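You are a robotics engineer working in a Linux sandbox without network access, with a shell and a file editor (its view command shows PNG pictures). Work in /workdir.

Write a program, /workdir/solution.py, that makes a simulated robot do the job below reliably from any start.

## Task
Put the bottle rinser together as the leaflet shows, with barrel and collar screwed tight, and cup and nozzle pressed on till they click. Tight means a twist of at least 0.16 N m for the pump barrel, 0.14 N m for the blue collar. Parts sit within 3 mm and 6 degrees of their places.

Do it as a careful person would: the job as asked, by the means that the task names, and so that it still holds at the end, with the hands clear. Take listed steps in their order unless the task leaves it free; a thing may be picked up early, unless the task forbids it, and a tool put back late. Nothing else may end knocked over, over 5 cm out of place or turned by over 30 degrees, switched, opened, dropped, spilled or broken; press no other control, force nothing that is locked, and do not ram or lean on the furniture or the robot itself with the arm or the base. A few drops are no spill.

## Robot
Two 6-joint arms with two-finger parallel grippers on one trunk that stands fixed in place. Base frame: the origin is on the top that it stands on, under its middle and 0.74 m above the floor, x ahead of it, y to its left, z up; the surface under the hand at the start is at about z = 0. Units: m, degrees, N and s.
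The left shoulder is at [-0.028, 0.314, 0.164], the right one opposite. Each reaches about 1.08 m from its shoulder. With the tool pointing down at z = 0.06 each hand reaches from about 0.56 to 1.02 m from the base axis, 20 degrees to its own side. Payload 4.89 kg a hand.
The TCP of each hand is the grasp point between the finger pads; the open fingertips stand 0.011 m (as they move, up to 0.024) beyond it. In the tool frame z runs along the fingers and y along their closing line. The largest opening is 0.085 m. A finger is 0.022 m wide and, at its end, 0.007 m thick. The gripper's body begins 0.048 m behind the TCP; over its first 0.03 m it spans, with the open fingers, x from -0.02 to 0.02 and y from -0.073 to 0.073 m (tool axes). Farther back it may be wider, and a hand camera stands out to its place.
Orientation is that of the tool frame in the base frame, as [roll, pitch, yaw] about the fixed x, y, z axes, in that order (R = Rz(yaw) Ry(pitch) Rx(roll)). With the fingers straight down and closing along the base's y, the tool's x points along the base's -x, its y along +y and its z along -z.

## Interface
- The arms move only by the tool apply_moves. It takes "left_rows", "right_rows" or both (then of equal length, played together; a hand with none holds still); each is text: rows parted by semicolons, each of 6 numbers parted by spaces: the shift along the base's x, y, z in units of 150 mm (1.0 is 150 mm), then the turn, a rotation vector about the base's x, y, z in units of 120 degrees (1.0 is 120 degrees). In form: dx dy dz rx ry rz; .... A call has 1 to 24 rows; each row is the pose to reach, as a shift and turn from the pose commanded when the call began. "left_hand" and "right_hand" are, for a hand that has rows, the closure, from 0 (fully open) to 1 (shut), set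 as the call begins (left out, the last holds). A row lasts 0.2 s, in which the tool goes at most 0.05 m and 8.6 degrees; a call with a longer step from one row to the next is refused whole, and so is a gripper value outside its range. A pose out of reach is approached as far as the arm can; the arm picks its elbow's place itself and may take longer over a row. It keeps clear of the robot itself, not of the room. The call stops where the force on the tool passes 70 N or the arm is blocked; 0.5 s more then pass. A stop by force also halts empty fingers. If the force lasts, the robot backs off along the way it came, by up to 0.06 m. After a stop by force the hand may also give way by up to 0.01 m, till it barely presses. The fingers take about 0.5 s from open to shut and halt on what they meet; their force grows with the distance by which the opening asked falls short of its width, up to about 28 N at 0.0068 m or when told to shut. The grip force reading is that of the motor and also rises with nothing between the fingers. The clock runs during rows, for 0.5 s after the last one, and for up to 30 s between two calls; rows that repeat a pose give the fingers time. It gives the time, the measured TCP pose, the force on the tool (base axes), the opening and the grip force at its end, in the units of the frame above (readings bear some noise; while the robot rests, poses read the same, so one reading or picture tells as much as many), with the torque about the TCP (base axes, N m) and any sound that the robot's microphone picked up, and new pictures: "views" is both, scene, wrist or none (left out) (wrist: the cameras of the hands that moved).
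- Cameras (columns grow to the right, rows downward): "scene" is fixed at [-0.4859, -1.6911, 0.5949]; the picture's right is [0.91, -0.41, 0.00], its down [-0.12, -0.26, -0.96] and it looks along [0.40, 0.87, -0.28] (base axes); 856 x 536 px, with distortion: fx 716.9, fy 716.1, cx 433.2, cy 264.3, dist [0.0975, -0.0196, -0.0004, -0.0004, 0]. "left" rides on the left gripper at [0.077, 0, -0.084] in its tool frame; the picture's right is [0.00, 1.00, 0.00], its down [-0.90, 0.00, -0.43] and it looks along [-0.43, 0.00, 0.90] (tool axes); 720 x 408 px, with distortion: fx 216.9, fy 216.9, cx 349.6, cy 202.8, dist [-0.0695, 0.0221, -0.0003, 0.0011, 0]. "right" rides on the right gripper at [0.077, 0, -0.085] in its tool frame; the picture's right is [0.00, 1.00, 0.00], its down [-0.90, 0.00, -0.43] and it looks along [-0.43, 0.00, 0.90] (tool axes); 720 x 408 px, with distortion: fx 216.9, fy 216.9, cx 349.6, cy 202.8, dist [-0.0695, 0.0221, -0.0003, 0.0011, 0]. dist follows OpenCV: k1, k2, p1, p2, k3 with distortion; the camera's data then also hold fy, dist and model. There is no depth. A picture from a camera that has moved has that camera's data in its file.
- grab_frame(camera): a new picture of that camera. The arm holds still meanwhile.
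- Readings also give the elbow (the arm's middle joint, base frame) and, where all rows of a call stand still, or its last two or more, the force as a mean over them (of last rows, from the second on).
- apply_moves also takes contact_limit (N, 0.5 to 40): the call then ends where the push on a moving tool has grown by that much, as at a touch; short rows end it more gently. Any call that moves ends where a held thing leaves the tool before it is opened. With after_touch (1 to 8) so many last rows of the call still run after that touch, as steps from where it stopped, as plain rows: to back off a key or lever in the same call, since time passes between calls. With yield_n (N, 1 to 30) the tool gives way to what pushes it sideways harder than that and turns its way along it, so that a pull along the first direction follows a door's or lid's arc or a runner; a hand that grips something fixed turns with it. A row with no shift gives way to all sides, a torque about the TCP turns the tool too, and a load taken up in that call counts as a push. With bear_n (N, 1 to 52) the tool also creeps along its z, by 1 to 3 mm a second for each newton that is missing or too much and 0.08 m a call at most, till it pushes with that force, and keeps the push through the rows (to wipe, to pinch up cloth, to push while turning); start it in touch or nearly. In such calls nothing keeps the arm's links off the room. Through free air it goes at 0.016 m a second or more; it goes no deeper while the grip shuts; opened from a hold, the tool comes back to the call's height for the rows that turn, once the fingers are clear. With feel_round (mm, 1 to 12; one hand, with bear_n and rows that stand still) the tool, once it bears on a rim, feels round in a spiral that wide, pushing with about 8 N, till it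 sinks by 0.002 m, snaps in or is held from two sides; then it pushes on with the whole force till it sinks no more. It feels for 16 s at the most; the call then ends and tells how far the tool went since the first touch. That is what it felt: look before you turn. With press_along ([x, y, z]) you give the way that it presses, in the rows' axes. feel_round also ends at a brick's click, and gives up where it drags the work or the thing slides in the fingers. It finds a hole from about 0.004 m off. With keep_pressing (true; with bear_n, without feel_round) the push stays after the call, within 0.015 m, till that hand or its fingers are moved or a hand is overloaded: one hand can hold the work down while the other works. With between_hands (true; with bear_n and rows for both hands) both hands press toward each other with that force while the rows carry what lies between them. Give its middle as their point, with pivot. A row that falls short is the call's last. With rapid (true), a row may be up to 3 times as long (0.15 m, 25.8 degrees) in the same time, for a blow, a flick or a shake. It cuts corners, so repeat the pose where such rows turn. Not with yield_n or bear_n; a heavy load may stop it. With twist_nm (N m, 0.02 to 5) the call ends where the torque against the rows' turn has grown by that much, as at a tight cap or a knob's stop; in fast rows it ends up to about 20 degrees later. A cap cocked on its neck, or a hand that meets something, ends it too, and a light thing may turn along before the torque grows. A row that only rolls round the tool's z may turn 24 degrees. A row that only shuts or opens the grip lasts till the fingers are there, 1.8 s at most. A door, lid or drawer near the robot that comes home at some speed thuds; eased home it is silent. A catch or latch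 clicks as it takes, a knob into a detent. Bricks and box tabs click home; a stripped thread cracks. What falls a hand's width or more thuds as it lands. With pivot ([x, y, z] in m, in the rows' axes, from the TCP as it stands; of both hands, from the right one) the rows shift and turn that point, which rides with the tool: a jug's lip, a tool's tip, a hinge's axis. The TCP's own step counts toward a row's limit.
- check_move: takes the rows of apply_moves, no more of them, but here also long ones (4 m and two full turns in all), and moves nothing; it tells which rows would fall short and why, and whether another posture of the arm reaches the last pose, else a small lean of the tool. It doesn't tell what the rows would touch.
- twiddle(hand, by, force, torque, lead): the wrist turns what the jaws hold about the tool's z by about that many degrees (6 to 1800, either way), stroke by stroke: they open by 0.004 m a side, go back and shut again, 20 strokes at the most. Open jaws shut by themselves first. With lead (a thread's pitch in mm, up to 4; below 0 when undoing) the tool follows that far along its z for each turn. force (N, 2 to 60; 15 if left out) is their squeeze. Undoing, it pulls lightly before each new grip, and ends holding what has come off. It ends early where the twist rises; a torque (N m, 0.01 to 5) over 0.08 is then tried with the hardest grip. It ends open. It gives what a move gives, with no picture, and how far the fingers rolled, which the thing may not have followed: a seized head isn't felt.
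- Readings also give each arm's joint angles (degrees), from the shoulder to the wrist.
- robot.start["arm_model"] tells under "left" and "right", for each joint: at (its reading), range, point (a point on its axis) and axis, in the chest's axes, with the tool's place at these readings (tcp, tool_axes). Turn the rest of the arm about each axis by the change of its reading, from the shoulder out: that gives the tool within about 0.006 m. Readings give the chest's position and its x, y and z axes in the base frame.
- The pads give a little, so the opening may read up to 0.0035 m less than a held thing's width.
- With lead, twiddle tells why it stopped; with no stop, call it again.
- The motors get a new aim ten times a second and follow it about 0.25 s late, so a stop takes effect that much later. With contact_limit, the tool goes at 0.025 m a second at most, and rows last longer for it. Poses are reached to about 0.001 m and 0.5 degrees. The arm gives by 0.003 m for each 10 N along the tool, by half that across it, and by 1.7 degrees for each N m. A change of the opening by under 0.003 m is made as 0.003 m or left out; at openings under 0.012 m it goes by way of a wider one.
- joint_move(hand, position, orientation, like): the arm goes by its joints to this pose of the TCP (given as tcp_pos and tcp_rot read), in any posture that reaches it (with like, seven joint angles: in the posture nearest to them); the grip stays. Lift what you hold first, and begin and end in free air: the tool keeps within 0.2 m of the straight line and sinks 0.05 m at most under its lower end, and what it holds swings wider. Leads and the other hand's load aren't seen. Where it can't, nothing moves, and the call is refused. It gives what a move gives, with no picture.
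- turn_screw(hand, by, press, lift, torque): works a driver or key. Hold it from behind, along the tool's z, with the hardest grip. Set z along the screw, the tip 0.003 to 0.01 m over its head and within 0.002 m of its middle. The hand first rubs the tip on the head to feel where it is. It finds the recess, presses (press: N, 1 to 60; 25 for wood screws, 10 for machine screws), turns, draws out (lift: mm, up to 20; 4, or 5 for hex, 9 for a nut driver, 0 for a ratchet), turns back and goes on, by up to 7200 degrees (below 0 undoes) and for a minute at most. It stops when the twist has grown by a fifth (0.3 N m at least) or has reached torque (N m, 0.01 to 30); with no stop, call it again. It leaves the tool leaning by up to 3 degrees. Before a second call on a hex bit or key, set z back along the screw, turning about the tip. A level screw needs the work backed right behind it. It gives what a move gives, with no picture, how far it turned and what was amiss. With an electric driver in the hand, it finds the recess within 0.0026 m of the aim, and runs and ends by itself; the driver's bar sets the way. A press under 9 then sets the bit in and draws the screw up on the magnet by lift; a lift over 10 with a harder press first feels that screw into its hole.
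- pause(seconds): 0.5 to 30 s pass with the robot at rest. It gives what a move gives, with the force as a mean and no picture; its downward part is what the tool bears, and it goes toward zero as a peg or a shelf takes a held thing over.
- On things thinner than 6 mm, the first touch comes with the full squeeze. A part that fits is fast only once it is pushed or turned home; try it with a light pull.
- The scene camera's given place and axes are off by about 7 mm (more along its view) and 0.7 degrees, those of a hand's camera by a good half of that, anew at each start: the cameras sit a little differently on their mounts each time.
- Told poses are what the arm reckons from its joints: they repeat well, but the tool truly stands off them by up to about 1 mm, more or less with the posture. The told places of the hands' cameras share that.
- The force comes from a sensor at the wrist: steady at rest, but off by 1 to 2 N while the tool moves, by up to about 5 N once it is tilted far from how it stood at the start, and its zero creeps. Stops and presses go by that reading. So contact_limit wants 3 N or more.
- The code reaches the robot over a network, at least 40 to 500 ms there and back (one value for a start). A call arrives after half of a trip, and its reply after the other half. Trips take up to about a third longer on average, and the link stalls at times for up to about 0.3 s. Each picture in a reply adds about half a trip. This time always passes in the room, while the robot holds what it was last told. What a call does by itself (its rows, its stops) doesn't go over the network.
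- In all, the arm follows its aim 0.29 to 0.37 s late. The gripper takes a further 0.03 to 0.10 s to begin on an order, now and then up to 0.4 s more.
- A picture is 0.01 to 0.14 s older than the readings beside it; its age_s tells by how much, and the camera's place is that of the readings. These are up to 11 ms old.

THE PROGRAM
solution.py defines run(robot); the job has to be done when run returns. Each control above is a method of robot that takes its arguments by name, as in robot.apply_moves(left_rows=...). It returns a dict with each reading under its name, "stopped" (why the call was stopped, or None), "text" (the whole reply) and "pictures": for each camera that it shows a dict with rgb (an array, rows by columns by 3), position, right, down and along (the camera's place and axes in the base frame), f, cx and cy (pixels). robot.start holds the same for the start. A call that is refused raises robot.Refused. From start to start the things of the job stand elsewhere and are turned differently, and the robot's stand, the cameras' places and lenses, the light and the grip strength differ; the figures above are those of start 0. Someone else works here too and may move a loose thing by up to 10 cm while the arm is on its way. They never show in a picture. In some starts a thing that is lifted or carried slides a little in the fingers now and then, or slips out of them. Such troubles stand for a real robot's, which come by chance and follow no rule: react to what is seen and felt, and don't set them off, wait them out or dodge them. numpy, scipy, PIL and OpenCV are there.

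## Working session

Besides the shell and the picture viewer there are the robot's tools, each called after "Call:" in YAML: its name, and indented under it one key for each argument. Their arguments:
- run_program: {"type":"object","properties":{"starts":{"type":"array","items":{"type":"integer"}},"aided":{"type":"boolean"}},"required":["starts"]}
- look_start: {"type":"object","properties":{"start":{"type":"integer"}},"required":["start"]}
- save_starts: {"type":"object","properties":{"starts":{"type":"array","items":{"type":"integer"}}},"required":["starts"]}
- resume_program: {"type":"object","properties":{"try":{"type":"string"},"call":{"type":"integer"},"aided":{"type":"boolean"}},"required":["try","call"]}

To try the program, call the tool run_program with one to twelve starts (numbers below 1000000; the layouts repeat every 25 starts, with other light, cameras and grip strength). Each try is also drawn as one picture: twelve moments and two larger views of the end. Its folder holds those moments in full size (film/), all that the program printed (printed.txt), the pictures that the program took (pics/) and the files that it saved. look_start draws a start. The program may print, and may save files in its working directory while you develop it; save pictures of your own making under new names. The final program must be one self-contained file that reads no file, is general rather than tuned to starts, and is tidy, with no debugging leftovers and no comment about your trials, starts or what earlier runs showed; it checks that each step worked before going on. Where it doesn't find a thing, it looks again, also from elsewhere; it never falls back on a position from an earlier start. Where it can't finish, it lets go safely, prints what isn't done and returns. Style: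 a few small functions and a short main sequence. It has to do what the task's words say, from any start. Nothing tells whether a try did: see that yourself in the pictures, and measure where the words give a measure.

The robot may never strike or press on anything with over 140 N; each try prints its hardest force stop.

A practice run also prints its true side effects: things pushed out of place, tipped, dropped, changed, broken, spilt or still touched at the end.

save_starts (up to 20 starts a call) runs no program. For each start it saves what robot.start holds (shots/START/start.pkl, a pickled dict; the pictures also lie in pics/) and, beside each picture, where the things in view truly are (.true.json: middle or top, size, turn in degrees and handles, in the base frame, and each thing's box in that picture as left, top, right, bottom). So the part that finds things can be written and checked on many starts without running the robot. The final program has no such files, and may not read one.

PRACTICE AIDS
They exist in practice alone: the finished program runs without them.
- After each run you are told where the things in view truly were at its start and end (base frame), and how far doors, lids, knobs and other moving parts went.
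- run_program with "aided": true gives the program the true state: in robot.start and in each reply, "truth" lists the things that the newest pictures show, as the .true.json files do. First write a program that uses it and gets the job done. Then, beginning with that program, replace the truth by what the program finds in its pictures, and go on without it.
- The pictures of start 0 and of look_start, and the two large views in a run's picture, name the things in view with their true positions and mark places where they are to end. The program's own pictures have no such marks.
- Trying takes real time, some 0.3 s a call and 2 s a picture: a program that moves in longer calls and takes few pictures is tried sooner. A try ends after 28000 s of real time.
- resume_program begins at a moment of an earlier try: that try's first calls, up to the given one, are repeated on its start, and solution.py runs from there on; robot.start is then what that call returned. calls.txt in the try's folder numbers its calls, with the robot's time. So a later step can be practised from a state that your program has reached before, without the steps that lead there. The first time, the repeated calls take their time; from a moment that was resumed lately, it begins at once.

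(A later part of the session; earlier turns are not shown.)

```bash
cd /workdir; cat dev/s8_job.py
```

```text
# ---------------------------------------------------------------- putting the rinser together

ROLL_STEP = 8  # degrees
# The height of each part's foot when it is let go, or when it first meets its thread or its catch.
ENGAGED = {BARREL: 0.014, BALL: 0.091, SPRING: 0.051, PLUNGER: 0.071, COLLAR: 0.085, CUP: 0.128, NOZZLE: 0.142}
PUSH = 12  # N, while screwing


def stack_top(rig):
    return max([BASIN.height] + [SEATS[part] + part.height for part in rig.fitted])


def working_height(part):
    """How low a part's foot goes while it is in the hand."""
    return SEATS[part] if part in TIGHT else ENGAGED[part]


def free_arc(rig, hand, part):
    """The longest run of clockwise rolls, as tool poses over a part's seat, for which there is room."""
    low = shifted(rig.things[BASIN], working_height(part) * Z)
    tools = [shifted(grip_pose(part, frame(), part.waists[0], 0, -roll, 0), low[:3, 3]) for roll in range(0, 360, ROLL_STEP)]
    rise = (stack_top(rig) + 0.015 - low[2, 3]) * Z
    courses = np.array([[tool, shifted(tool, rise)] for tool in tools])
    free = np.tile(room_along(rig, hand, courses, 2 * part.waists[0, 0] + 0.014, skip=[part, *rig.fitted]) > 0.007, 2)
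    rolls = np.tile(joints_for(hand, tools)[:, 5], 2)
    runs = [[]]
    for k in range(len(free)):
        if not free[k] or abs(rolls[k] - rolls[k - 1]) > 2 * ROLL_STEP:
            runs.append([])
        if free[k]:
            runs[-1].append(tools[k % len(tools)])
    return max(runs, key=len)


def foot_of(rig, hand):
    return (rig.tool(hand) @ rig.held[hand].in_hand)[:3, 3]


def over_basin(rig, hand, roll, height):
    """The tool pose, rolled like `roll`, that holds the part upright on the basin's axis with its foot at a height."""
    in_hand = rig.held[hand].in_hand
    return frame_along(rig.things[BASIN][:3, 3] + height * Z, Z, (roll @ in_hand)[:3, 1]) @ inverse(in_hand)


def line_up(rig, hand):
    """Carries the held part over the basin and centres it there by sight; returns the rolls that it can take."""
    part = rig.held[hand].part
    for _ in range(4):
        arc, before = free_arc(rig, hand, part), rig.things[BASIN]
        if not arc:
            raise Trouble(f"the {hand} hand has no room over the basin")
        if part not in TIGHT:
            arc = arc[len(arc) // 6:len(arc) - len(arc) // 6]
            arc = [arc[np.argmin(stride(joints_for(hand, arc), rig.joints(hand)))]]
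        go(rig, hand, over_basin(rig, hand, arc[0], stack_top(rig) + 0.015))
        picture = snap(rig, hand)
        if not review(rig, BASIN, [picture]):
            spot_things(rig, [BASIN], survey(rig, SURVEY))
        elif distance(before, rig.things[BASIN]) < 0.006:
            check_grip(rig, picture)
            return arc
    raise Trouble("the basin is not where it was seen")


def lower_in(rig, hand, roll):
    """Lowers the held part into its place, feeling for the opening if it lands on a rim."""
    part, mouth = rig.held[hand].part, stack_top(rig) if rig.fitted else BOSS_TOP
    engaged, above = ENGAGED[part], over_basin(rig, hand, roll, stack_top(rig) + 0.015)
    for _ in range(2):
        glide(rig, hand, over_basin(rig, hand, roll, max(mouth + 0.008, engaged)))
    lowest = over_basin(rig, hand, roll, engaged - (0 if part in ENCLOSED else 0.004))
    for feeling in ({}, {"feel_round": 4}, {"feel_round": 6}, None):
        touched = glide(rig, hand, shifted(rig.tool(hand), (lowest - rig.tool(hand))[2, 3] * Z), 0.003, contact_limit=3.5)
        print('lowered', part.name, bool(touched), round((foot_of(rig, hand)[2] - engaged) * 1000, 1))  # DEBUG
        if not touched and part is PLUNGER:
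            raise Trouble("the plunger meets no spring")
        if not touched or foot_of(rig, hand)[2] < engaged + 0.003:
            return
        if feeling is not None:
            play(rig, hand, [rig.tool(hand)] * 5, bear_n=8, **feeling)
            unload(rig, hand)
    if part not in TIGHT and not rig.clicked:  # a thread or a catch that has taken would lift the basin
        glide(rig, hand, shifted(rig.tool(hand), (above - rig.tool(hand))[2, 3] * Z), 0.01)
        raise Trouble(f"the {part.name} does not go in")


def turn(rig, hand, degrees, step=ROLL_STEP, **options):
    """Turns the tool clockwise about the held part's axis; returns why it was stopped, or None."""
    for some in np.array_split(np.arange(degrees // step), degrees // step // 25 + 1):
        tool, foot = rig.tool(hand), foot_of(rig, hand)
        if play(rig, hand, [spun(tool, foot, -step * (k + 1)) for k in range(len(some))], **options):
            break
    return rig.reading["stopped"]


def tighten(rig, hand):
    """Turns on by a little at a time till the twist is twice what is asked; returns the twist."""
    play(rig, hand, [rig.tool(hand)] * 3, bear_n=PUSH)
    for _ in range(8):
        turn(rig, hand, 2, 1, bear_n=PUSH)
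        twist = rig.reading[f"{hand}_ft_torque"][2]
        if twist > 2 * TIGHT[rig.held[hand].part]:
            break
    return twist


def screw_tight(rig, hand, arc):
    """Screws the held part down stroke by stroke, pushing so that the basin stays still, till it is tight."""
    grip, stroke = rig.held[hand], ROLL_STEP * (len(arc) - 2)
    height = min(ENGAGED[grip.part], foot_of(rig, hand)[2])
    for _ in range(1600 // stroke + 2):
        play(rig, hand, [rig.tool(hand)] * 3, bear_n=PUSH)
        start, twist = rig.tool(hand), 0
        if turn(rig, hand, stroke, bear_n=PUSH, twist_nm=0.25):
            twist = tighten(rig, hand)
        height += (rig.tool(hand) - start)[2, 3]
        print('stroke', grip.part.name, twist, round((height - SEATS[grip.part]) * 1000, 1), round((foot_of(rig, hand)[2] - SEATS[grip.part]) * 1000, 1))  # DEBUG
        unload(rig, hand)
        if twist > 2 * TIGHT[grip.part]:
            if height > SEATS[grip.part] + 0.004:
                raise Trouble(f"the {grip.part.name} jams before it is down")
            return
        set_width(rig, hand, grip.width + 0.012)
        rolls = arc[:np.argmin([np.linalg.norm(turn_between(roll, rig.tool(hand))) for roll in arc[1:]]) + 2]
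        axis = np.append(foot_of(rig, hand)[:2] - rig.things[BASIN][:2, 3], 0)
        play(rig, hand, [shifted(over_basin(rig, hand, roll, height), axis) for roll in [*rolls[::-1], arc[0]]])
        set_width(rig, hand, 0)
    raise Trouble(f"the {grip.part.name} does not get tight")


def press_home(rig, hand):
    """Presses the held part down till it clicks."""
    part = rig.held[hand].part
    for push in (12, 24, 34):
        if not rig.clicked:
            play(rig, hand, [rig.tool(hand)] * 6, bear_n=push)
            print('press', part.name, push, rig.clicked, round((foot_of(rig, hand)[2] - SEATS[part]) * 1000, 1))  # DEBUG
    unload(rig, hand)
    if not rig.clicked:
        raise Trouble(f"the {part.name} does not click")


def bring(rig, part):
    """Fetches a part and sets it on the stack; returns the hand that holds it and the rolls that this can take."""
    hand = fetch(rig, part)
    rig.clicked = False
    arc = line_up(rig, hand)
    lower_in(rig, hand, arc[0])
    return hand, arc


def has_landed(rig, part):
    """Whether a part that was lost or let go over the stack has come to rest in its place there."""
    if part in rig.things or part not in rig.last_seen:
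        return False
    if np.linalg.norm((rig.last_seen[part] - rig.things[BASIN])[:2, 3]) > 0.05:
        return False
    if part in ENCLOSED:
        return not search(rig, part)
    return on_stack(rig, part, look_at(rig, part, shifted(rig.seat(part), 0.005 * Z), 0.13))


def take_on_stack(rig, part):
    """Grips a part that sits on the stack; returns the hand and the rolls that it can take."""
    hand = max(HANDS, key=lambda hand: len(free_arc(rig, hand, part)))
    arc, width = free_arc(rig, hand, part), 2 * part.waists[0, 0]
    low = shifted(rig.things[BASIN], working_height(part) * Z)
    pose = shifted(rig.things[BASIN], min(ENGAGED[part], rig.last_seen[part][2, 3]) * Z)
    grip = Grip(hand, part, pose, np.eye(4), inverse(arc[0]) @ low, width, width + 0.014)
    go(rig, hand, backed(grip.tool(pose), HOVER))
    set_width(rig, hand, grip.opening)
    close_on(rig, grip, pose)
    return hand, arc


def fasten(rig, hand, arc):
    """Screws or presses the held part home if it needs that, lets go, and looks whether it has stayed."""
    part = rig.held[hand].part
    try:
        if part in TIGHT:
            screw_tight(rig, hand, arc)
        elif part in PRESSED:
            press_home(rig, hand)
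    finally:
        if hand in rig.held:
            let_go(rig, hand)
    pictures = [snap(rig, hand)]
    if part in ENCLOSED: print('beside', part.name, find(rig, part, pictures, rig.things[BASIN][:3, 3], 0.13)[1])  # DEBUG
    if part not in ENCLOSED and not on_stack(rig, part, pictures):
        raise Trouble(f"the {part.name} has not stayed in its place")


def fit_part(rig, part):
    if not has_landed(rig, part):
        fasten(rig, *bring(rig, part))
    elif part in (*TIGHT, *PRESSED):
        fasten(rig, *take_on_stack(rig, part))
    rig.fitted.append(part)
    rig.note(part, rig.seat(part))


def insist(rig, step, part):
    """Does a step with a part, and tries again when it goes wrong."""
    rig.robot.tag = part.name  # DEBUG
    for rig.setbacks in range(7):
        try:
            if rig.setbacks:
                clear_hands(rig)
            return step(rig, part)
        except Trouble as trouble:
            print(f"Trying again: {trouble}.")
    raise Trouble(f"the {part.name} could not be fitted")


def run(robot):
    rig = Rig(robot)
    try:
        take_stock(rig)
        for part in LOOSE[::-1]:
            insist(rig, stand_ready, part)
        for part in LOOSE:
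            insist(rig, fit_part, part)
        print("The rinser is put together.")
    except Trouble as trouble:
        print(f"Stopped: {trouble}. Not fitted: {', '.join(part.name for part in LOOSE if part not in rig.fitted)}.")
    with suppress(Trouble):
        clear_hands(rig)
```

```bash
cd /workdir; for s in 80 81 82 83 84 85 86 87 88 89 90 91; do echo "== $s"; grep -E "^press|Trying|Stopped|put together" runs/021_start$s/log.txt | cut -c1-150; done
```

```text
== 80
press cup 12 False 0.8
press cup 24 True -0.7
press nozzle 12 False 4.3
press nozzle 24 True 0.4
The rinser is put together.
== 81
Trying again: the nozzle has slipped out of the fingers.
press cup 12 False 0.7
press cup 24 False -5.7
press cup 34 True -21.6
The rinser is put together.
== 82
press cup 12 False 0.4
press cup 24 True -1.1
press nozzle 12 False 4.4
press nozzle 24 True -0.7
The rinser is put together.
== 83
press cup 12 False 0.9
press cup 24 True -0.7
press nozzle 12 False 4.7
press nozzle 24 True 0.6
The rinser is put together.
== 84
Trying again: the nozzle has slid in the fingers.
Trying again: the nozzle has slid in the fingers.
Trying again: the barrel has slipped out of the fingers.
press cup 12 False 0.9
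press cup 24 True -0.4
press nozzle 12 False 4.1
press nozzle 24 True -0.6
The rinser is put together.
== 85
Trying again: the fingers did not close on the collar.
press cup 12 False 0.8
press cup 24 True -1.0
press nozzle 12 True -0.0
The rinser is put together.
== 86
Trying again: the plunger has slipped out of the fingers.
press cup 12 False 0.5
press cup 24 True -1.9
The rinser is put together.
== 87
press cup 12 False 1.1
press cup 24 False -4.4
press cup 34 True -14.0
press nozzle 12 True 0.1
The rinser is put together.
== 88
press cup 12 False 0.9
press cup 24 True -0.4
press nozzle 12 False 4.2
press nozzle 24 True -0.1
The rinser is put together.
== 89
press cup 12 False -2.5
press cup 24 True -4.0
press nozzle 12 False 3.0
press nozzle 24 True -1.8
The rinser is put together.
== 90
Trying again: the fingers did not close on the barrel.
press cup 12 False 1.2
press cup 24 True -0.3
press nozzle 12 False 3.5
press nozzle 24 True -0.9
The rinser is put together.
== 91
Trying again: the spring has slipped out of the fingers.
Trying again: the spring has slipped out of the fingers.
press cup 12 False 0.7
press cup 24 True -3.5
press nozzle 12 True 0.2
The rinser is put together.
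```

```bash
cd /workdir; cat dev/s1_geometry.py dev/s2_things.py dev/s3_robot.py
```

```text
"""Puts the bottle rinser together with two arms and their hand cameras."""
import re
from contextlib import suppress
from dataclasses import dataclass, replace
from functools import cached_property, partial
from itertools import islice, product

import cv2
import numpy as np
from scipy.ndimage import maximum_filter
from scipy.spatial.distance import cdist
from scipy.spatial.transform import Rotation

MM = 0.001
X, Y, Z = np.eye(3)
HANDS = ("left", "right")


class Trouble(Exception):
    """A step did not work."""


class NoWay(Trouble):
    """An arm cannot get to a place; it has not moved."""


# ---------------------------------------------------------------- poses (4 x 4 matrices)

def frame(at=(0, 0, 0), turn=(0, 0, 0)):
    """The pose at a place, turned by a rotation vector in degrees."""
    pose = np.eye(4)
    pose[:3, :3] = Rotation.from_rotvec(np.radians(turn)).as_matrix()
    pose[:3, 3] = at
    return pose


def frame_along(at, axis, side=None):
    """The pose whose z runs along `axis` and whose y is as near to `side` as can be."""
    z = unit(axis)
    if side is None:
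        side = Y if abs(z[1]) < 0.9 else X
    x = unit(np.cross(side, z))
    pose = frame(at)
    pose[:3, :3] = np.column_stack([x, np.cross(z, x), z])
    return pose


def inverse(pose):
    return np.linalg.inv(pose)


def place(pose, points):
    return np.asarray(points) @ pose[:3, :3].T + pose[:3, 3]


def unit(vectors):
    return vectors / (np.linalg.norm(vectors, axis=-1, keepdims=True) + 1e-12)


def turn_between(start, end):
    """The rotation vector, in degrees, that turns one pose into another."""
    return Rotation.from_matrix(end[:3, :3] @ start[:3, :3].T).as_rotvec(degrees=True)


def distance(a, b):
    return np.linalg.norm(a[:3, 3] - b[:3, 3])


def lean(a, b=np.eye(4)):
    """The angle in degrees between the z axes of two poses."""
    return np.degrees(np.arccos(np.clip(a[:3, 2] @ b[:3, 2], -1, 1)))


def heading(degrees):
    angles = np.radians(degrees)
    return np.stack([np.cos(angles), np.sin(angles), 0 * angles], axis=-1)


def shifted(pose, by):
    return frame(by) @ pose


def backed(pose, by):
    """A tool pose drawn back along its own axis."""
    return pose @ frame(-by * Z)


def spun(pose, about, degrees):
    """A pose turned anticlockwise about the upright line through a point."""
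    return frame(about, degrees * Z) @ shifted(pose, -about)


# ---------------------------------------------------------------- the things on the table

class Part:
    """A solid of revolution about its own z axis, which points up once it is assembled.

    `profile` runs anticlockwise through (radius, height) in mm; `tilts` are the leans at which it can rest;
    `waists` are the (radius, height) at which it can be gripped, the first being the one to fit it by.
    """

    def __init__(self, name, colour, profile, tilts=(0,), waists=((0, 0),)):
        self.name, self.colour, self.tilts = name, colour, tilts
        self.profile, self.waists = np.array(profile) * MM, np.array(waists) * MM
        self.radius, self.height = self.profile.max(axis=0)
        self.middle, self.span = self.height / 2 * Z, np.hypot(self.radius, self.height / 2)
        reach = min(self.radius, self.height / 2)
        self.balls = np.array([[0, 0, z, self.radius] for z in np.linspace(reach, self.height - reach, 5)])
        sides = np.roll(self.profile, -1, axis=0) - self.profile
        off_axis = 2 * self.profile[:, 0] + sides[:, 0] > 0
        self.corners, self.sides = self.profile[off_axis], sides[off_axis]
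        self.normals = unit(self.sides[:, ::-1] * (1, -1))

    def resting(self, at, tilt=0, bearing=0):
        """Its pose on a level surface, with its middle over a point of that and its top leaning toward a bearing."""
        pose = frame(turn=bearing * Z) @ frame(turn=tilt * Y)
        pose[:2, 3] = at[:2] - place(pose, self.middle)[:2]
        pose[2, 3] = at[2] - self.lowest(pose)
        return pose

    def lowest(self, pose):
        return pose[2, 3] - (self.profile @ (np.hypot(*pose[:2, 2]), -pose[2, 2])).max()

    def beneath(self, pose):
        """The point under its middle of the surface that it rests on."""
        return np.append(place(pose, self.middle)[:2], self.lowest(pose))

    def from_sides(self, points):
        """Where points (..., 1 or sides, 3) lie from each side's corner, and how far they are from that side."""
        off = np.stack([np.hypot(points[..., 0], points[..., 1]), points[..., 2]], -1) - self.corners
        share = np.clip((off * self.sides).sum(-1) / (self.sides ** 2).sum(-1), 0, 1)
        return off, np.linalg.norm(off - share[..., None] * self.sides, axis=-1)

    def gap(self, points):
        """Signed distance of points, given in its own frame, from its surface."""
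        off, gaps = self.from_sides(points[..., None, :])
        crosses = (off[..., 1] < 0) != (off[..., 1] < self.sides[:, 1])
        crosses &= (off * self.normals).sum(-1) * self.sides[:, 1] < 0
        return np.where(crosses.sum(-1) % 2, -1, 1) * gaps.min(-1)

    def hit(self, eye, rays):
        """How far each ray from the eye goes till it meets the surface; inf where it misses."""
        rise, flare = self.sides[:, 1], self.sides[:, 0]
        level, slope = self.corners[:, 0] * rise + (eye[2] - self.corners[:, 1]) * flare, rays[:, 2:] * flare
        a = rise ** 2 * (rays[:, :2] ** 2).sum(1, keepdims=True) - slope ** 2 + 1e-18
        b = rise ** 2 * (rays[:, :2] @ eye[:2])[:, None] - level * slope
        c = rise ** 2 * (eye[:2] @ eye[:2]) - level ** 2
        root = np.sqrt(np.maximum(b * b - a * c, 0))
        lengths = np.stack([(-b - root) / a, (-b + root) / a])
        _, gaps = self.from_sides(eye + lengths[..., None] * rays[:, None])
        return np.where((gaps < 1e-5) & (lengths > 0), lengths, np.inf).min(axis=(0, 2))

    def edges(self, eye):
        """Points, with their tangents, of the outlines and sharp rims that are seen from the eye."""
        points, tangents = [], []
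        toward, aside = np.arctan2(eye[1], eye[0]), np.hypot(eye[0], eye[1])
        for k, ((radius, z), side, normal) in enumerate(zip(self.corners, self.sides, self.normals)):
            angles = np.linspace(0, 360, int(np.clip(radius / 0.0005, 10, 72)), endpoint=False)
            ring = heading(angles)
            both = self.normals[[k - 1, k]]
            facing = np.outer(ring @ eye - radius, both[:, 0]) + (eye[2] - z) * both[:, 1] > 0
            keep = (facing.any(1) if both[0] @ both[1] < 0.5 else facing[:, 0] != facing[:, 1]) & (radius > 0)
            points.append(radius * ring[keep] + z * Z)
            tangents.append(heading(angles[keep] + 90))
            grazing = radius * normal[0] - (eye[2] - z) * normal[1]
            if abs(grazing) < abs(normal[0] * aside):
                count = int(np.linalg.norm(side) / 0.003) + 1
                along = (radius, z) + np.outer((np.arange(count) + 0.5) / count, side)
                for out in heading(np.degrees(toward + np.arccos(grazing / normal[0] / aside) * np.array([1, -1]))):
                    points.append(along @ (out, Z))
                    tangents.append(np.tile(unit(side @ (out, Z)), (count, 1)))
        points, tangents = np.vstack(points), np.vstack(tangents)
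        seen = self.hit(eye, unit(points - eye)) > np.linalg.norm(points - eye, axis=1) - 1.5 * MM
        return points[seen], tangents[seen]

    def bearings(self, tilt):
        return range(0, 360, 15) if tilt % 180 else [0]

    @cached_property
    def cloud(self):
        """Points scattered through it and the air close around it."""
        margin = 6 * MM + self.radius / 6
        points = self.middle + np.random.default_rng(0).uniform(-1, 1, (20000, 3)) * (self.span + margin)
        return points[(self.gap(points) < margin) & (points[:, 2] > -margin)][:200]


class Tent(Part):
    """The leaflet: a board that leans back along its own x, on a prop."""
    FACES = np.array([(-0.866, 0, 0.5), (0.989, 0, 0.149), -Z, Y, -Y])
    OFFSETS = np.array([0.0663, 0.1152, 0, 0.21, 0.21])
    ACROSS, SLANT = 0.21 * Y, np.array([0.0765, 0, 0.1325])  # from the board's middle to its side and its top

    def gap(self, points):
        beyond = points @ self.FACES.T - self.OFFSETS
        side_view = np.maximum.reduce([*np.moveaxis(beyond[..., :2], -1, 0), points[..., 2] - self.height,
                                       -0.0765 - points[..., 0]])
        across = beyond[..., 3:].max(-1)
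        return np.where(np.minimum(side_view, across) > 0, np.hypot(side_view, across), np.maximum(side_view, across))

    def hit(self, eye, rays):
        slopes = rays @ self.FACES.T + 1e-12
        lengths = (self.OFFSETS - self.FACES @ eye) / slopes
        enters, leaves = np.where(slopes < 0, lengths, 0).max(1), np.where(slopes > 0, lengths, np.inf).min(1)
        return np.where((enters < leaves) & (enters > 0), enters, np.inf)

    def edges(self, eye):
        run, end = np.linspace(-0.9, 0.9, 20), np.ones(20)
        points = np.outer(np.r_[run, run, end, -end], self.ACROSS) + np.outer(np.r_[end, -end, run, run], self.SLANT)
        return self.middle + points, np.repeat([Y, unit(self.SLANT)], 40, axis=0)

    def bearings(self, tilt):
        return range(-24, 25, 8)

    @cached_property
    def cloud(self):
        """Points scattered over the board and a little beyond its edges."""
        return self.middle + np.random.default_rng(0).uniform(-1, 1, (600, 2)) @ (1.25 * self.ACROSS, 1.35 * self.SLANT)


BASIN = Part("basin", "red", [(0, 0), (80, 0), (97.9, 52), (90.6, 52), (76.4, 4.4), (22.7, 4.4), (22.7, 20.5),
                              (18.6, 20.5), (18.6, 4.4), (0, 4.4)])
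BARREL = Part("barrel", "white", [(0, 0.3), (16.7, 0.3), (17.2, 3), (17.2, 83.5), (15.7, 85), (14, 85), (14, 6), (0, 6)],
              (90, 0, 180), [(17, 62), (17, 25)])
BALL = Part("ball", "green", [(8 * np.sin(a), 8 - 8 * np.cos(a)) for a in np.linspace(0, np.pi, 13)], (0,), [(8, 8)])
SPRING = Part("spring", "steel", [(0, 0), (12.5, 0), (12.5, 59), (0, 59)], (0, 90), [(12, 55), (12, 18)])
PLUNGER = Part("plunger", "white", [(0, 0), (11.1, 0), (12.5, 2), (12.5, 13.8), (5.9, 13.8), (5.9, 55), (4.9, 55),
                                    (4.9, 69), (3.5, 69), (3.5, 80), (2.3, 82), (0, 82)], (0, 98), [(6, 45), (12.5, 8)])
COLLAR = Part("collar", "blue", [(17.5, 0), (22.8, 0), (22.8, 20), (6.2, 20), (6.2, 14), (17.5, 14)], (0, 90, 180), [(22.7, 23)])
CUP = Part("cup", "red", [(5, 0), (14.2, 0), (14.2, 14), (25.9, 27), (25.9, 36), (22.5, 36), (22.5, 29), (10, 14), (5, 14)],
           (0, 67, 180), [(25, 31), (14.2, 7)])
NOZZLE = Part("nozzle", "yellow", [(4, 0), (9.3, 0), (9.3, 13), (6.9, 13), (6.9, 42), (3.8, 52), (0, 52), (0, 13), (4, 13)],
              (94.2, 0), [(7, 38), (9.3, 7)])
DISH = Part("dish", "shiny", [(0, 0), (20, 0), (24, 7), (22, 7), (19, 1.5), (0, 1.5)])
LEAFLET = Tent("leaflet", "paper", [(0, 0), (240, 0), (240, 265), (0, 265)])
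LOOSE = (BARREL, BALL, SPRING, PLUNGER, COLLAR, CUP, NOZZLE)
THINGS = (LEAFLET, BASIN, CUP, COLLAR, NOZZLE, BALL, BARREL, PLUNGER, SPRING, DISH)  # plainest to see first
BASIN_FLOOR, BOSS_TOP = 0.0044, 0.0205
SEATS = {BARREL: 0.005, BALL: 0.011, SPRING: 0.011, PLUNGER: 0.071, COLLAR: 0.076, CUP: 0.126, NOZZLE: 0.14}
ENCLOSED, PRESSED = (BALL, SPRING), (CUP, NOZZLE)
TIGHT = {BARREL: 0.16, COLLAR: 0.14}  # N m


# ---------------------------------------------------------------- the robot's shape and joints

SHOULDER = np.array([0.06, -0.42, 0.164])  # of the right arm; the left one is its mirror image
UPPER_ARM, FOREARM, WRIST_AHEAD, WRIST_ASIDE, HAND = 0.425, 0.392, 0.1, 0.134, 0.242
JOINT_LOW = np.array([-167, -90, 12, -62, 15, -172])
JOINT_HIGH = np.array([167, 108, 161, 268, 165, 172])
POINTING_DOWN = frame(turn=(0, 180, 0))
MIRROR = {"left": np.diag([1.0, -1, 1, 1]), "right": np.eye(4)}
OPEN = 0.085


def other(hand):
    return "left" if hand == "right" else "right"


def chain(start, end, radius):
    """Spheres (x, y, z, radius) that fill a rod."""
    count = int(np.ceil(np.linalg.norm(np.subtract(end, start)) / (0.75 * radius))) + 1
    return np.column_stack([np.linspace(start, end, count), np.full(count, radius)])


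POLE = np.vstack([chain((0, 0, 0.012), (0, 0, 0.03), 0.052), chain((-0.085, 0, 0.08), (0.055, 0, 0.08), 0.034),
                  chain((0.005, 0, 0.09), (-0.17, 0, 0.8), 0.028), chain((-0.17, 0, 0.88), (-0.2, 0, 1.05), 0.1)])
LINKS = [np.vstack([chain((0, 0, -0.15), (0, 0, -0.13), 0.079), chain((0, 0, -0.09), (0, 0, 0.012), 0.067)]),
         np.vstack([chain((0, 0.07, 0), (0, 0.15, 0), 0.067), chain((0, 0.138, 0.05), (0, 0.138, 0.37), 0.054)]),
         np.vstack([chain((0, 0.02, 0), (0, 0.15, 0), 0.067), chain((0, 0.007, 0.06), (0, 0.007, 0.35), 0.045)]),
         np.vstack([chain((0, -0.01, 0), (0, 0.09, 0), 0.045), chain((-0.018, 0.134, 0), (0.06, 0.134, 0), 0.045)]),
         chain((0, 0, 0.018), (0, 0, -0.1), 0.045)]


def fingertip(width):
    """How far the fingertips stand beyond the TCP at this opening."""
    return np.sqrt(0.057 ** 2 - (width / 2 - 0.005) ** 2) - 0.032


def hand_balls(width):
    """Spheres that fill the gripper and its camera, in the tool frame."""
    y, tip = width / 2, fingertip(width)
    pin, knuckle = (0, y + 0.024, tip - 0.052), (0, 0.058, -0.063 - 0.28 * width)
    pad = [[x, y + 0.0037, tip - back, 0.0037] for x in (-0.0075, 0, 0.0075) for back in np.arange(0.0035, 0.04, 0.007)]
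    finger = np.vstack([pad, [[0, y + 0.011, tip - 0.035, 0.0115], [0, y + 0.013, tip - 0.048, 0.015]],
                        np.column_stack([np.linspace(pin, knuckle, 4), np.full(4, 0.013)]),
                        [[0, y / 2 + 0.014, -0.062, 0.02], [0, 0.043, -0.08, 0.016]]])
    body = [[0, 0, -0.115, 0.043], [0, 0, -0.092, 0.04], [-0.04, 0, -0.085, 0.027], [-0.04, 0, -0.11, 0.027],
            [0.053, 0, -0.108, 0.015], [0.081, 0, -0.095, 0.021]]
    return np.vstack([finger, finger * (1, -1, 1, 1), body])


def link_frames(hand, joints):
    """Poses (n, 6, 4, 4) of the five links and the tool for n rows of joint angles."""
    joints = np.atleast_2d(joints)
    steps = [(SHOULDER, Z, joints[:, 0]), ((0, 0, 0), Y, joints[:, 1]), ((0, 0, UPPER_ARM), Y, joints[:, 2]),
             ((0, 0, FOREARM), Y, -joints[:, 3]), ((WRIST_AHEAD, WRIST_ASIDE, 0), X, 90 - joints[:, 4]),
             ((0, 0, -HAND), Z, -joints[:, 5])]
    pose, frames = MIRROR[hand], []
    for offset, axis, angles in steps:
        step = np.tile(frame(offset), (len(joints), 1, 1))
        step[:, :3, :3] = Rotation.from_rotvec(np.radians(angles)[:, None] * axis).as_matrix()
        pose = pose @ step
        frames.append(pose)
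    frames[-1] = pose @ POINTING_DOWN @ MIRROR[hand]
    return np.stack(frames, axis=1)


def joints_for(hand, poses):
    """Joint angles (n, 6) that give n tool poses; a row is NaN where the pose is out of reach."""
    poses = MIRROR[hand] @ np.reshape(poses, (-1, 4, 4)) @ MIRROR[hand]
    wrist = poses[:, :3, 3] - HAND * poses[:, :3, 2] - SHOULDER
    ahead = np.sqrt(np.maximum(wrist[:, 0] ** 2 + wrist[:, 1] ** 2 - WRIST_ASIDE ** 2, 1e-9))
    swing = (np.arctan2(wrist[:, 1], wrist[:, 0]) - np.arctan2(WRIST_ASIDE, ahead) + np.pi) % (2 * np.pi) - np.pi
    rest = Rotation.from_rotvec(-swing[:, None] * Z).as_matrix() @ poses[:, :3, :3] @ POINTING_DOWN[:3, :3]
    pitch, roll = np.arctan2(rest[:, 0, 2], rest[:, 2, 2]), -np.arcsin(np.clip(rest[:, 1, 2], -1, 1))
    out, up = ahead - WRIST_AHEAD * np.cos(pitch), wrist[:, 2] + WRIST_AHEAD * np.sin(pitch)
    elbow = np.arccos(np.clip((out ** 2 + up ** 2 - UPPER_ARM ** 2 - FOREARM ** 2) / (2 * UPPER_ARM * FOREARM), -1, 1))
    lift = np.arctan2(out, up) - np.arctan2(FOREARM * np.sin(elbow), UPPER_ARM + FOREARM * np.cos(elbow))
    joints = np.degrees(np.column_stack([swing, lift, elbow, lift + elbow - pitch, np.pi / 2 - roll,
                                         -np.arctan2(rest[:, 1, 0], rest[:, 1, 1])]))
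    joints[(ahead < 0.08) | (joints < JOINT_LOW).any(1) | (joints > JOINT_HIGH).any(1)] = np.nan
    return joints


def arm_balls(hand, joints, carried):
    """Centres (n, m, 3), radii (m) and link numbers (m) of the spheres that fill an arm and what it carries."""
    frames, groups = link_frames(hand, joints), LINKS + [carried]
    centres = [balls[:, :3] @ frames[:, k, :3, :3].transpose(0, 2, 1) + frames[:, k, None, :3, 3]
               for k, balls in enumerate(groups)]
    links = np.repeat(np.arange(6), [len(balls) for balls in groups])
    return np.concatenate(centres, axis=1), np.vstack(groups)[:, 3], links
```

```bash
cd /workdir; cat dev/s4_motion.py
```

```text
# ---------------------------------------------------------------- moving without touching anything

ROOM_LOW, ROOM_HIGH = np.array([-0.42, -0.9, -1]), np.array([0.8, 0.9, 1.1])
FREE_BEHIND_LEAFLET = 0.21  # it stands near the table's far edge, and the room ends soon after that
GUARD = 0.029  # the robot refuses to come nearer to itself
LEFT_END, RIGHT_END, NEIGHBOUR_TOP = 0.68, -0.75, 0.32  # beyond these stand things on other tables
SWEEP = np.radians([0.85, 0.85, 0.6, 0.3, 0.27, 0.11])  # metres that a degree of each joint moves the hand
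PARKED = np.array([[swing, -15, 55, 40, 90, 0] for swing in (-45, -90, -135, -165, 0, 45)], float)


def camera_pose(shot):
    return frame_along(shot["position"], shot["along"], shot["down"])


class Rig:
    """The robot, its newest readings, and what is known of the things around it."""

    def __init__(self, robot):
        self.robot, self.reading = robot, robot.start
        self.things, self.last_seen, self.held, self.fitted = {}, {}, {}, []
        self.told_mounts = {hand: inverse(self.tool(hand)) @ camera_pose(robot.start["pictures"][hand]) for hand in HANDS}
        self.mounts = dict(self.told_mounts)
        self.chance, self.setbacks, self.clicked = np.random.default_rng(0), 0, False

    def whim(self):
        """A random number to add to the merit of a choice, so that a step that went wrong is tried in another way."""
        return self.setbacks * self.chance.normal()

    def seat(self, part):
        return shifted(self.things[BASIN], SEATS[part] * Z)

    def surface(self, at):
        """The point of the table, or of the basin's floor, under or over a place."""
        return np.append(at[:2], BASIN_FLOOR * (np.linalg.norm(at[:2] - self.things[BASIN][:2, 3]) < 0.08))

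    def note(self, thing, pose):
        """Notes where a thing is; what is fitted goes along with the basin."""
        self.things[thing] = pose
        self.things.update({part: self.seat(part) for part in self.fitted})

    def release(self, hand):
        """Notes that a hand holds nothing any more, and where its part was last; returns the grip it had."""
        grip = self.held.pop(hand)
        self.last_seen[grip.part] = self.tool(hand) @ grip.in_hand
        return grip

    def tool(self, hand):
        pose = frame(self.reading[f"{hand}_tcp_pos"])
        pose[:3, :3] = Rotation.from_euler("xyz", self.reading[f"{hand}_tcp_rot"], degrees=True).as_matrix()
        return pose

    def joints(self, hand):
        return np.delete(self.reading[f"{hand}_joint angles"], 2)

    def width(self, hand):
        return min(self.reading[f"{hand}_width"], OPEN)

    def carried(self, hand):
        """Spheres, in the tool frame, of a hand and what it holds."""
        balls = hand_balls(self.width(hand))
        if hand not in self.held:
            return balls
        grip = self.held[hand]
        return np.vstack([balls, np.column_stack([place(grip.in_hand, grip.part.balls[:, :3]), grip.part.balls[:, 3]])])

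    def body(self, hand, joints=None):
        """Spheres (x, y, z, radius) of an arm, in the base frame."""
        joints = self.joints(hand) if joints is None else joints
        centres, radii, _ = arm_balls(hand, joints, hand_balls(self.width(hand)))
        return np.column_stack([centres[0], radii])

    def foot(self, hand):
        return self.body(hand)[:len(LINKS[0])]


def ball_gaps(centres, radii, balls):
    """The gap between each of the spheres (n, m) and the nearest of some others."""
    gaps = cdist(centres.reshape(-1, 3), balls[:, :3]) - balls[:, 3]
    return gaps.min(axis=1).reshape(centres.shape[:2]) - radii


def room_gaps(rig, centres, radii, skip, floor, leeway):
    """The gap between each sphere and the table, the room, the leaflet and the things."""
    gaps = np.minimum(centres - ROOM_LOW, ROOM_HIGH - centres).min(-1)
    x, y, z = np.moveaxis(centres, -1, 0)
    gaps = np.minimum(gaps, np.maximum(np.minimum(LEFT_END - y, y - RIGHT_END), z - NEIGHBOUR_TOP))
    if LEAFLET in rig.things:
        gaps = np.minimum(gaps, rig.things[LEAFLET][0, 3] + FREE_BEHIND_LEAFLET - x)
    else:
        gaps = np.minimum.reduce([gaps, np.maximum(0.25 + z / 2 - x, z - LEAFLET.height), 0.42 + FREE_BEHIND_LEAFLET - x])
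    for part, pose in rig.things.items():
        local = place(inverse(pose), centres)
        if part is BASIN:  # the fingers may go down to its floor
            local[..., 2] = np.maximum(local[..., 2], BASIN_FLOOR + 0.01)
        near = np.linalg.norm(local - part.middle, axis=-1) < part.span + radii + 0.04
        if part not in skip and near.any():
            gaps[near] = np.minimum(gaps[near], part.gap(local[near]) + leeway * (part in (BASIN, *rig.fitted)))
    return np.minimum(gaps - radii, floor * (z - radii) + 0.02 * (radii < 0.005))


def clearance(rig, hand, joints, carried, skip=(), floor=1.0, leeway=0.0, fellow=None):
    """For each row of joints, the least gap between the arm and anything else; -1 where out of reach.

    The gap to the table counts `floor` times, and `leeway` is added to that to the basin, which can slide aside.
    Of the other arm only the foot counts unless `fellow` is given.
    """
    joints = np.atleast_2d(joints)
    if fellow is None:
        fellow = rig.foot(other(hand))
    robot = np.vstack([POLE, fellow + (0, 0, 0, GUARD)])
    least = np.full(len(joints), -1.0)
    valid = np.flatnonzero(~np.isnan(joints).any(axis=1))
    for rows in np.array_split(valid, len(valid) // 100 + 1) if len(valid) else ():
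        centres, radii, links = arm_balls(hand, joints[rows], carried)
        moving = links > 0
        gaps = np.minimum(room_gaps(rig, centres[:, moving], radii[moving], skip, floor, leeway),
                          ball_gaps(centres[:, moving], radii[moving], robot)).min(axis=1)
        for link, first in ((0, 2), (1, 3), (2, 5)):
            a, b = links == link, links >= first
            apart = np.linalg.norm(centres[:, a, None] - centres[:, None, b], axis=-1)
            gaps = np.minimum(gaps, (apart - radii[a, None] - radii[b]).min(axis=(1, 2)) - GUARD)
        least[rows] = gaps
    return least


def arms_apart(rig, hand, joints, fellow_joints=None):
    """The gap between an arm at these joint angles and the moving links of the other one."""
    own = rig.body(hand, joints)
    return ball_gaps(own[None, :, :3], own[:, 3], rig.body(other(hand), fellow_joints)[len(LINKS[0]):]).min()


def room_along(rig, hand, courses, width, skip, leeway=0.0):
    """For each course of tool poses (n, k, 4, 4), the least gap along it; -1 where the arm can't follow it."""
    joints = joints_for(hand, courses).reshape(len(courses), -1, 6)
    joints[~(np.ptp(joints, axis=1) < 60).all(axis=1)] = np.nan
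    gaps = clearance(rig, hand, joints.reshape(-1, 6), hand_balls(width), skip, leeway=leeway)
    return gaps.reshape(joints.shape[:2]).min(axis=1)


def stride(a, b):
    return np.linalg.norm((a - b) * SWEEP, axis=-1)


def explore(start, goal, free, chance):
    """Joint waypoints from start to goal, found by growing two random trees toward each other."""
    trees = [[[start]], [[goal]]]
    for turn in range(700):
        target, ways = chance.uniform(JOINT_LOW, JOINT_HIGH), {}
        for side, reach in ((turn % 2, 0.25), (1 - turn % 2, np.inf)):
            way = trees[side][np.argmin(stride(np.array([way[-1] for way in trees[side]]), target))]
            target = way[-1] + (target - way[-1]) * min(1, reach / (stride(way[-1], target) + 1e-9))
            if not free(way[-1], target):
                break
            ways[side] = way + [target]
            trees[side].append(ways[side])
        else:
            return ways[0] + ways[1][-2::-1]
    return None


def shorten(way, free):
    """The way without the waypoints that it does not need."""
    way = [joints for a, b in zip(way, way[1:]) for joints in np.linspace(a, b, 4)[:-1]] + [way[-1]]
    kept, at = [way[0]], 0
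    while at < len(way) - 1:
        at = next(to for to in range(len(way) - 1, at, -1) if to == at + 1 or free(way[at], way[to]))
        kept.append(way[at])
    return kept


def route(rig, hand, goal):
    """Joint waypoints to the goal that keep well off everything, and more so the farther from their ends."""
    if arms_apart(rig, hand, goal) < GUARD:
        raise NoWay(f"the {other(hand)} arm is in the way")
    ends = np.array([rig.joints(hand), goal])
    gaps = partial(clearance, rig, hand, carried=rig.carried(hand), floor=0.27, fellow=rig.body(other(hand)))
    at_ends = gaps(ends)
    for margin in (0.025, 0.012, 0.005):
        def free(a, b):
            joints = np.linspace(a, b, int(stride(a, b) / 0.015) + 2)
            eased = at_ends - 2 * MM + 3 * margin * stride(joints[:, None], ends)
            reachable = np.isfinite(joints_for(hand, link_frames(hand, joints[1:])[:, -1])).all()
            return reachable and (gaps(joints) >= np.minimum(margin, eased.min(axis=1))).all()

        for rise in (0, 0.05, 0.1, 0.2, 0.3):
            over = joints_for(hand, shifted(link_frames(hand, ends)[:, -1], rise * Z))
            way = [ends[0], *over, goal] if rise else list(ends)
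            if not np.isnan(way).any() and all(map(free, way, way[1:])):
                return way
        way = explore(*ends, free, rig.chance)
        if way:
            return shorten(way, free)
    raise NoWay(f"the {hand} arm finds no free way")


def play(rig, hand, poses, **options):
    """Moves the tool through the poses, one a row; returns why it was stopped, or None."""
    for first in range(0, len(poses), 24):
        now = rig.tool(hand)
        rows = [np.r_[(pose - now)[:3, 3] / 0.15, turn_between(now, pose) / 120] for pose in poses[first:first + 24]]
        text = "; ".join(" ".join(f"{value:.6f}" for value in row) for row in rows)
        try:
            rig.reading = rig.robot.apply_moves(**{f"{hand}_rows": text}, **options)
        except rig.robot.Refused as refusal:
            raise Trouble(f"a move was refused ({refusal})") from refusal
        rig.clicked |= bool(re.search(r"heard:.*(snap|click)", rig.reading["text"]))
        if hand in rig.held and (rig.width(hand) < 3 * MM or "left the tool" in rig.reading["text"]):
            raise Trouble(f"the {rig.release(hand).part.name} has slipped out of the fingers")
        if rig.reading["stopped"]:
            break
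    return rig.reading["stopped"]


def line(start, end, step=0.01):
    """Poses along a straight move, without its start."""
    turn = turn_between(start, end)
    count = int(max(distance(start, end) / step, np.linalg.norm(turn) / 6)) + 1
    poses = np.array([frame(turn=turn * share) @ start for share in np.arange(1, count + 1) / count])
    poses[:, :3, 3] = np.linspace(start[:3, 3], end[:3, 3], count + 1)[1:]
    return poses


def glide(rig, hand, end, step=0.02, **options):
    """Moves the tool straight to a pose and lets it settle; returns why it was stopped, or None."""
    return play(rig, hand, [*line(rig.tool(hand), end, step), end], **options)


def rows_along(hand, a, b):
    """Tool poses, no farther apart than a row may be, from one set of joint angles to another."""
    joints = np.linspace(a, b, 60)
    poses = link_frames(hand, joints)[:, -1]
    cost = [max(distance(p, q) / 0.04, np.linalg.norm(turn_between(p, q)) / 7.5, np.abs(b - a).max() / 59 / 9)
            for p, q in zip(poses, poses[1:])]
    spent = np.cumsum([0, *cost])
    shares = np.interp(np.linspace(0, spent[-1], int(spent[-1]) + 2)[1:], spent, np.linspace(0, 1, 60))
    return link_frames(hand, a + shares[:, None] * (b - a))[:, -1]


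def travel(rig, hand, goal):
    """Takes an arm through free air to the goal's joint angles."""
    if np.isnan(goal).any():
        raise NoWay(f"the {hand} arm cannot reach that far")
    if stride(rig.joints(hand), goal) < 0.003:
        return
    way, poses = route(rig, hand, goal), []
    for a, b in zip(way, way[1:]):
        poses += list(rows_along(hand, a, b))
        poses.append(poses[-1])
    stopped = play(rig, hand, poses)
    if stopped or stride(rig.joints(hand), goal) > 0.03:
        raise Trouble(f"the {hand} arm did not arrive: {stopped}")


def make_room(rig, hand, joints):
    """Parks the other arm where it is out of the way of a posture, if need be after drawing this one back."""
    idle = other(hand)
    apart = np.array([arms_apart(rig, hand, joints, park) for park in PARKED])
    score = np.minimum(apart, np.where(PARKED[:, 0] < 0, 0.1, 0.06)) - 0.005 * stride(PARKED, rig.joints(idle))
    score[clearance(rig, idle, PARKED, rig.carried(idle)) < 0.01] -= 1
    try:
        travel(rig, idle, PARKED[np.argmax(score)])
    except NoWay:
        travel(rig, hand, PARKED[0])
        travel(rig, idle, PARKED[np.argmax(score)])


def go(rig, hand, pose):
    """Takes the tool to a pose, after getting the other arm out of the way."""
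    joints = joints_for(hand, pose)[0]
    if not np.isnan(joints).any():
        make_room(rig, hand, joints)
    travel(rig, hand, joints)


def lift_clear(rig):
    """Lifts each hand that is down among the things, unless that takes it nearer to something."""
    for hand in HANDS:
        tool = rig.tool(hand)
        poses = line(tool, shifted(tool, 0.08 * Z))
        gaps = clearance(rig, hand, joints_for(hand, poses), rig.carried(hand), fellow=rig.body(other(hand)))
        if tool[2, 3] < 0.3 and gaps.min() > np.clip(gaps[0] - MM, -0.02, 0.005):
            play(rig, hand, poses)


def set_width(rig, hand, width):
    play(rig, hand, [rig.tool(hand)], **{f"{hand}_hand": float(np.clip(1 - width / OPEN, 0, 1))})
```

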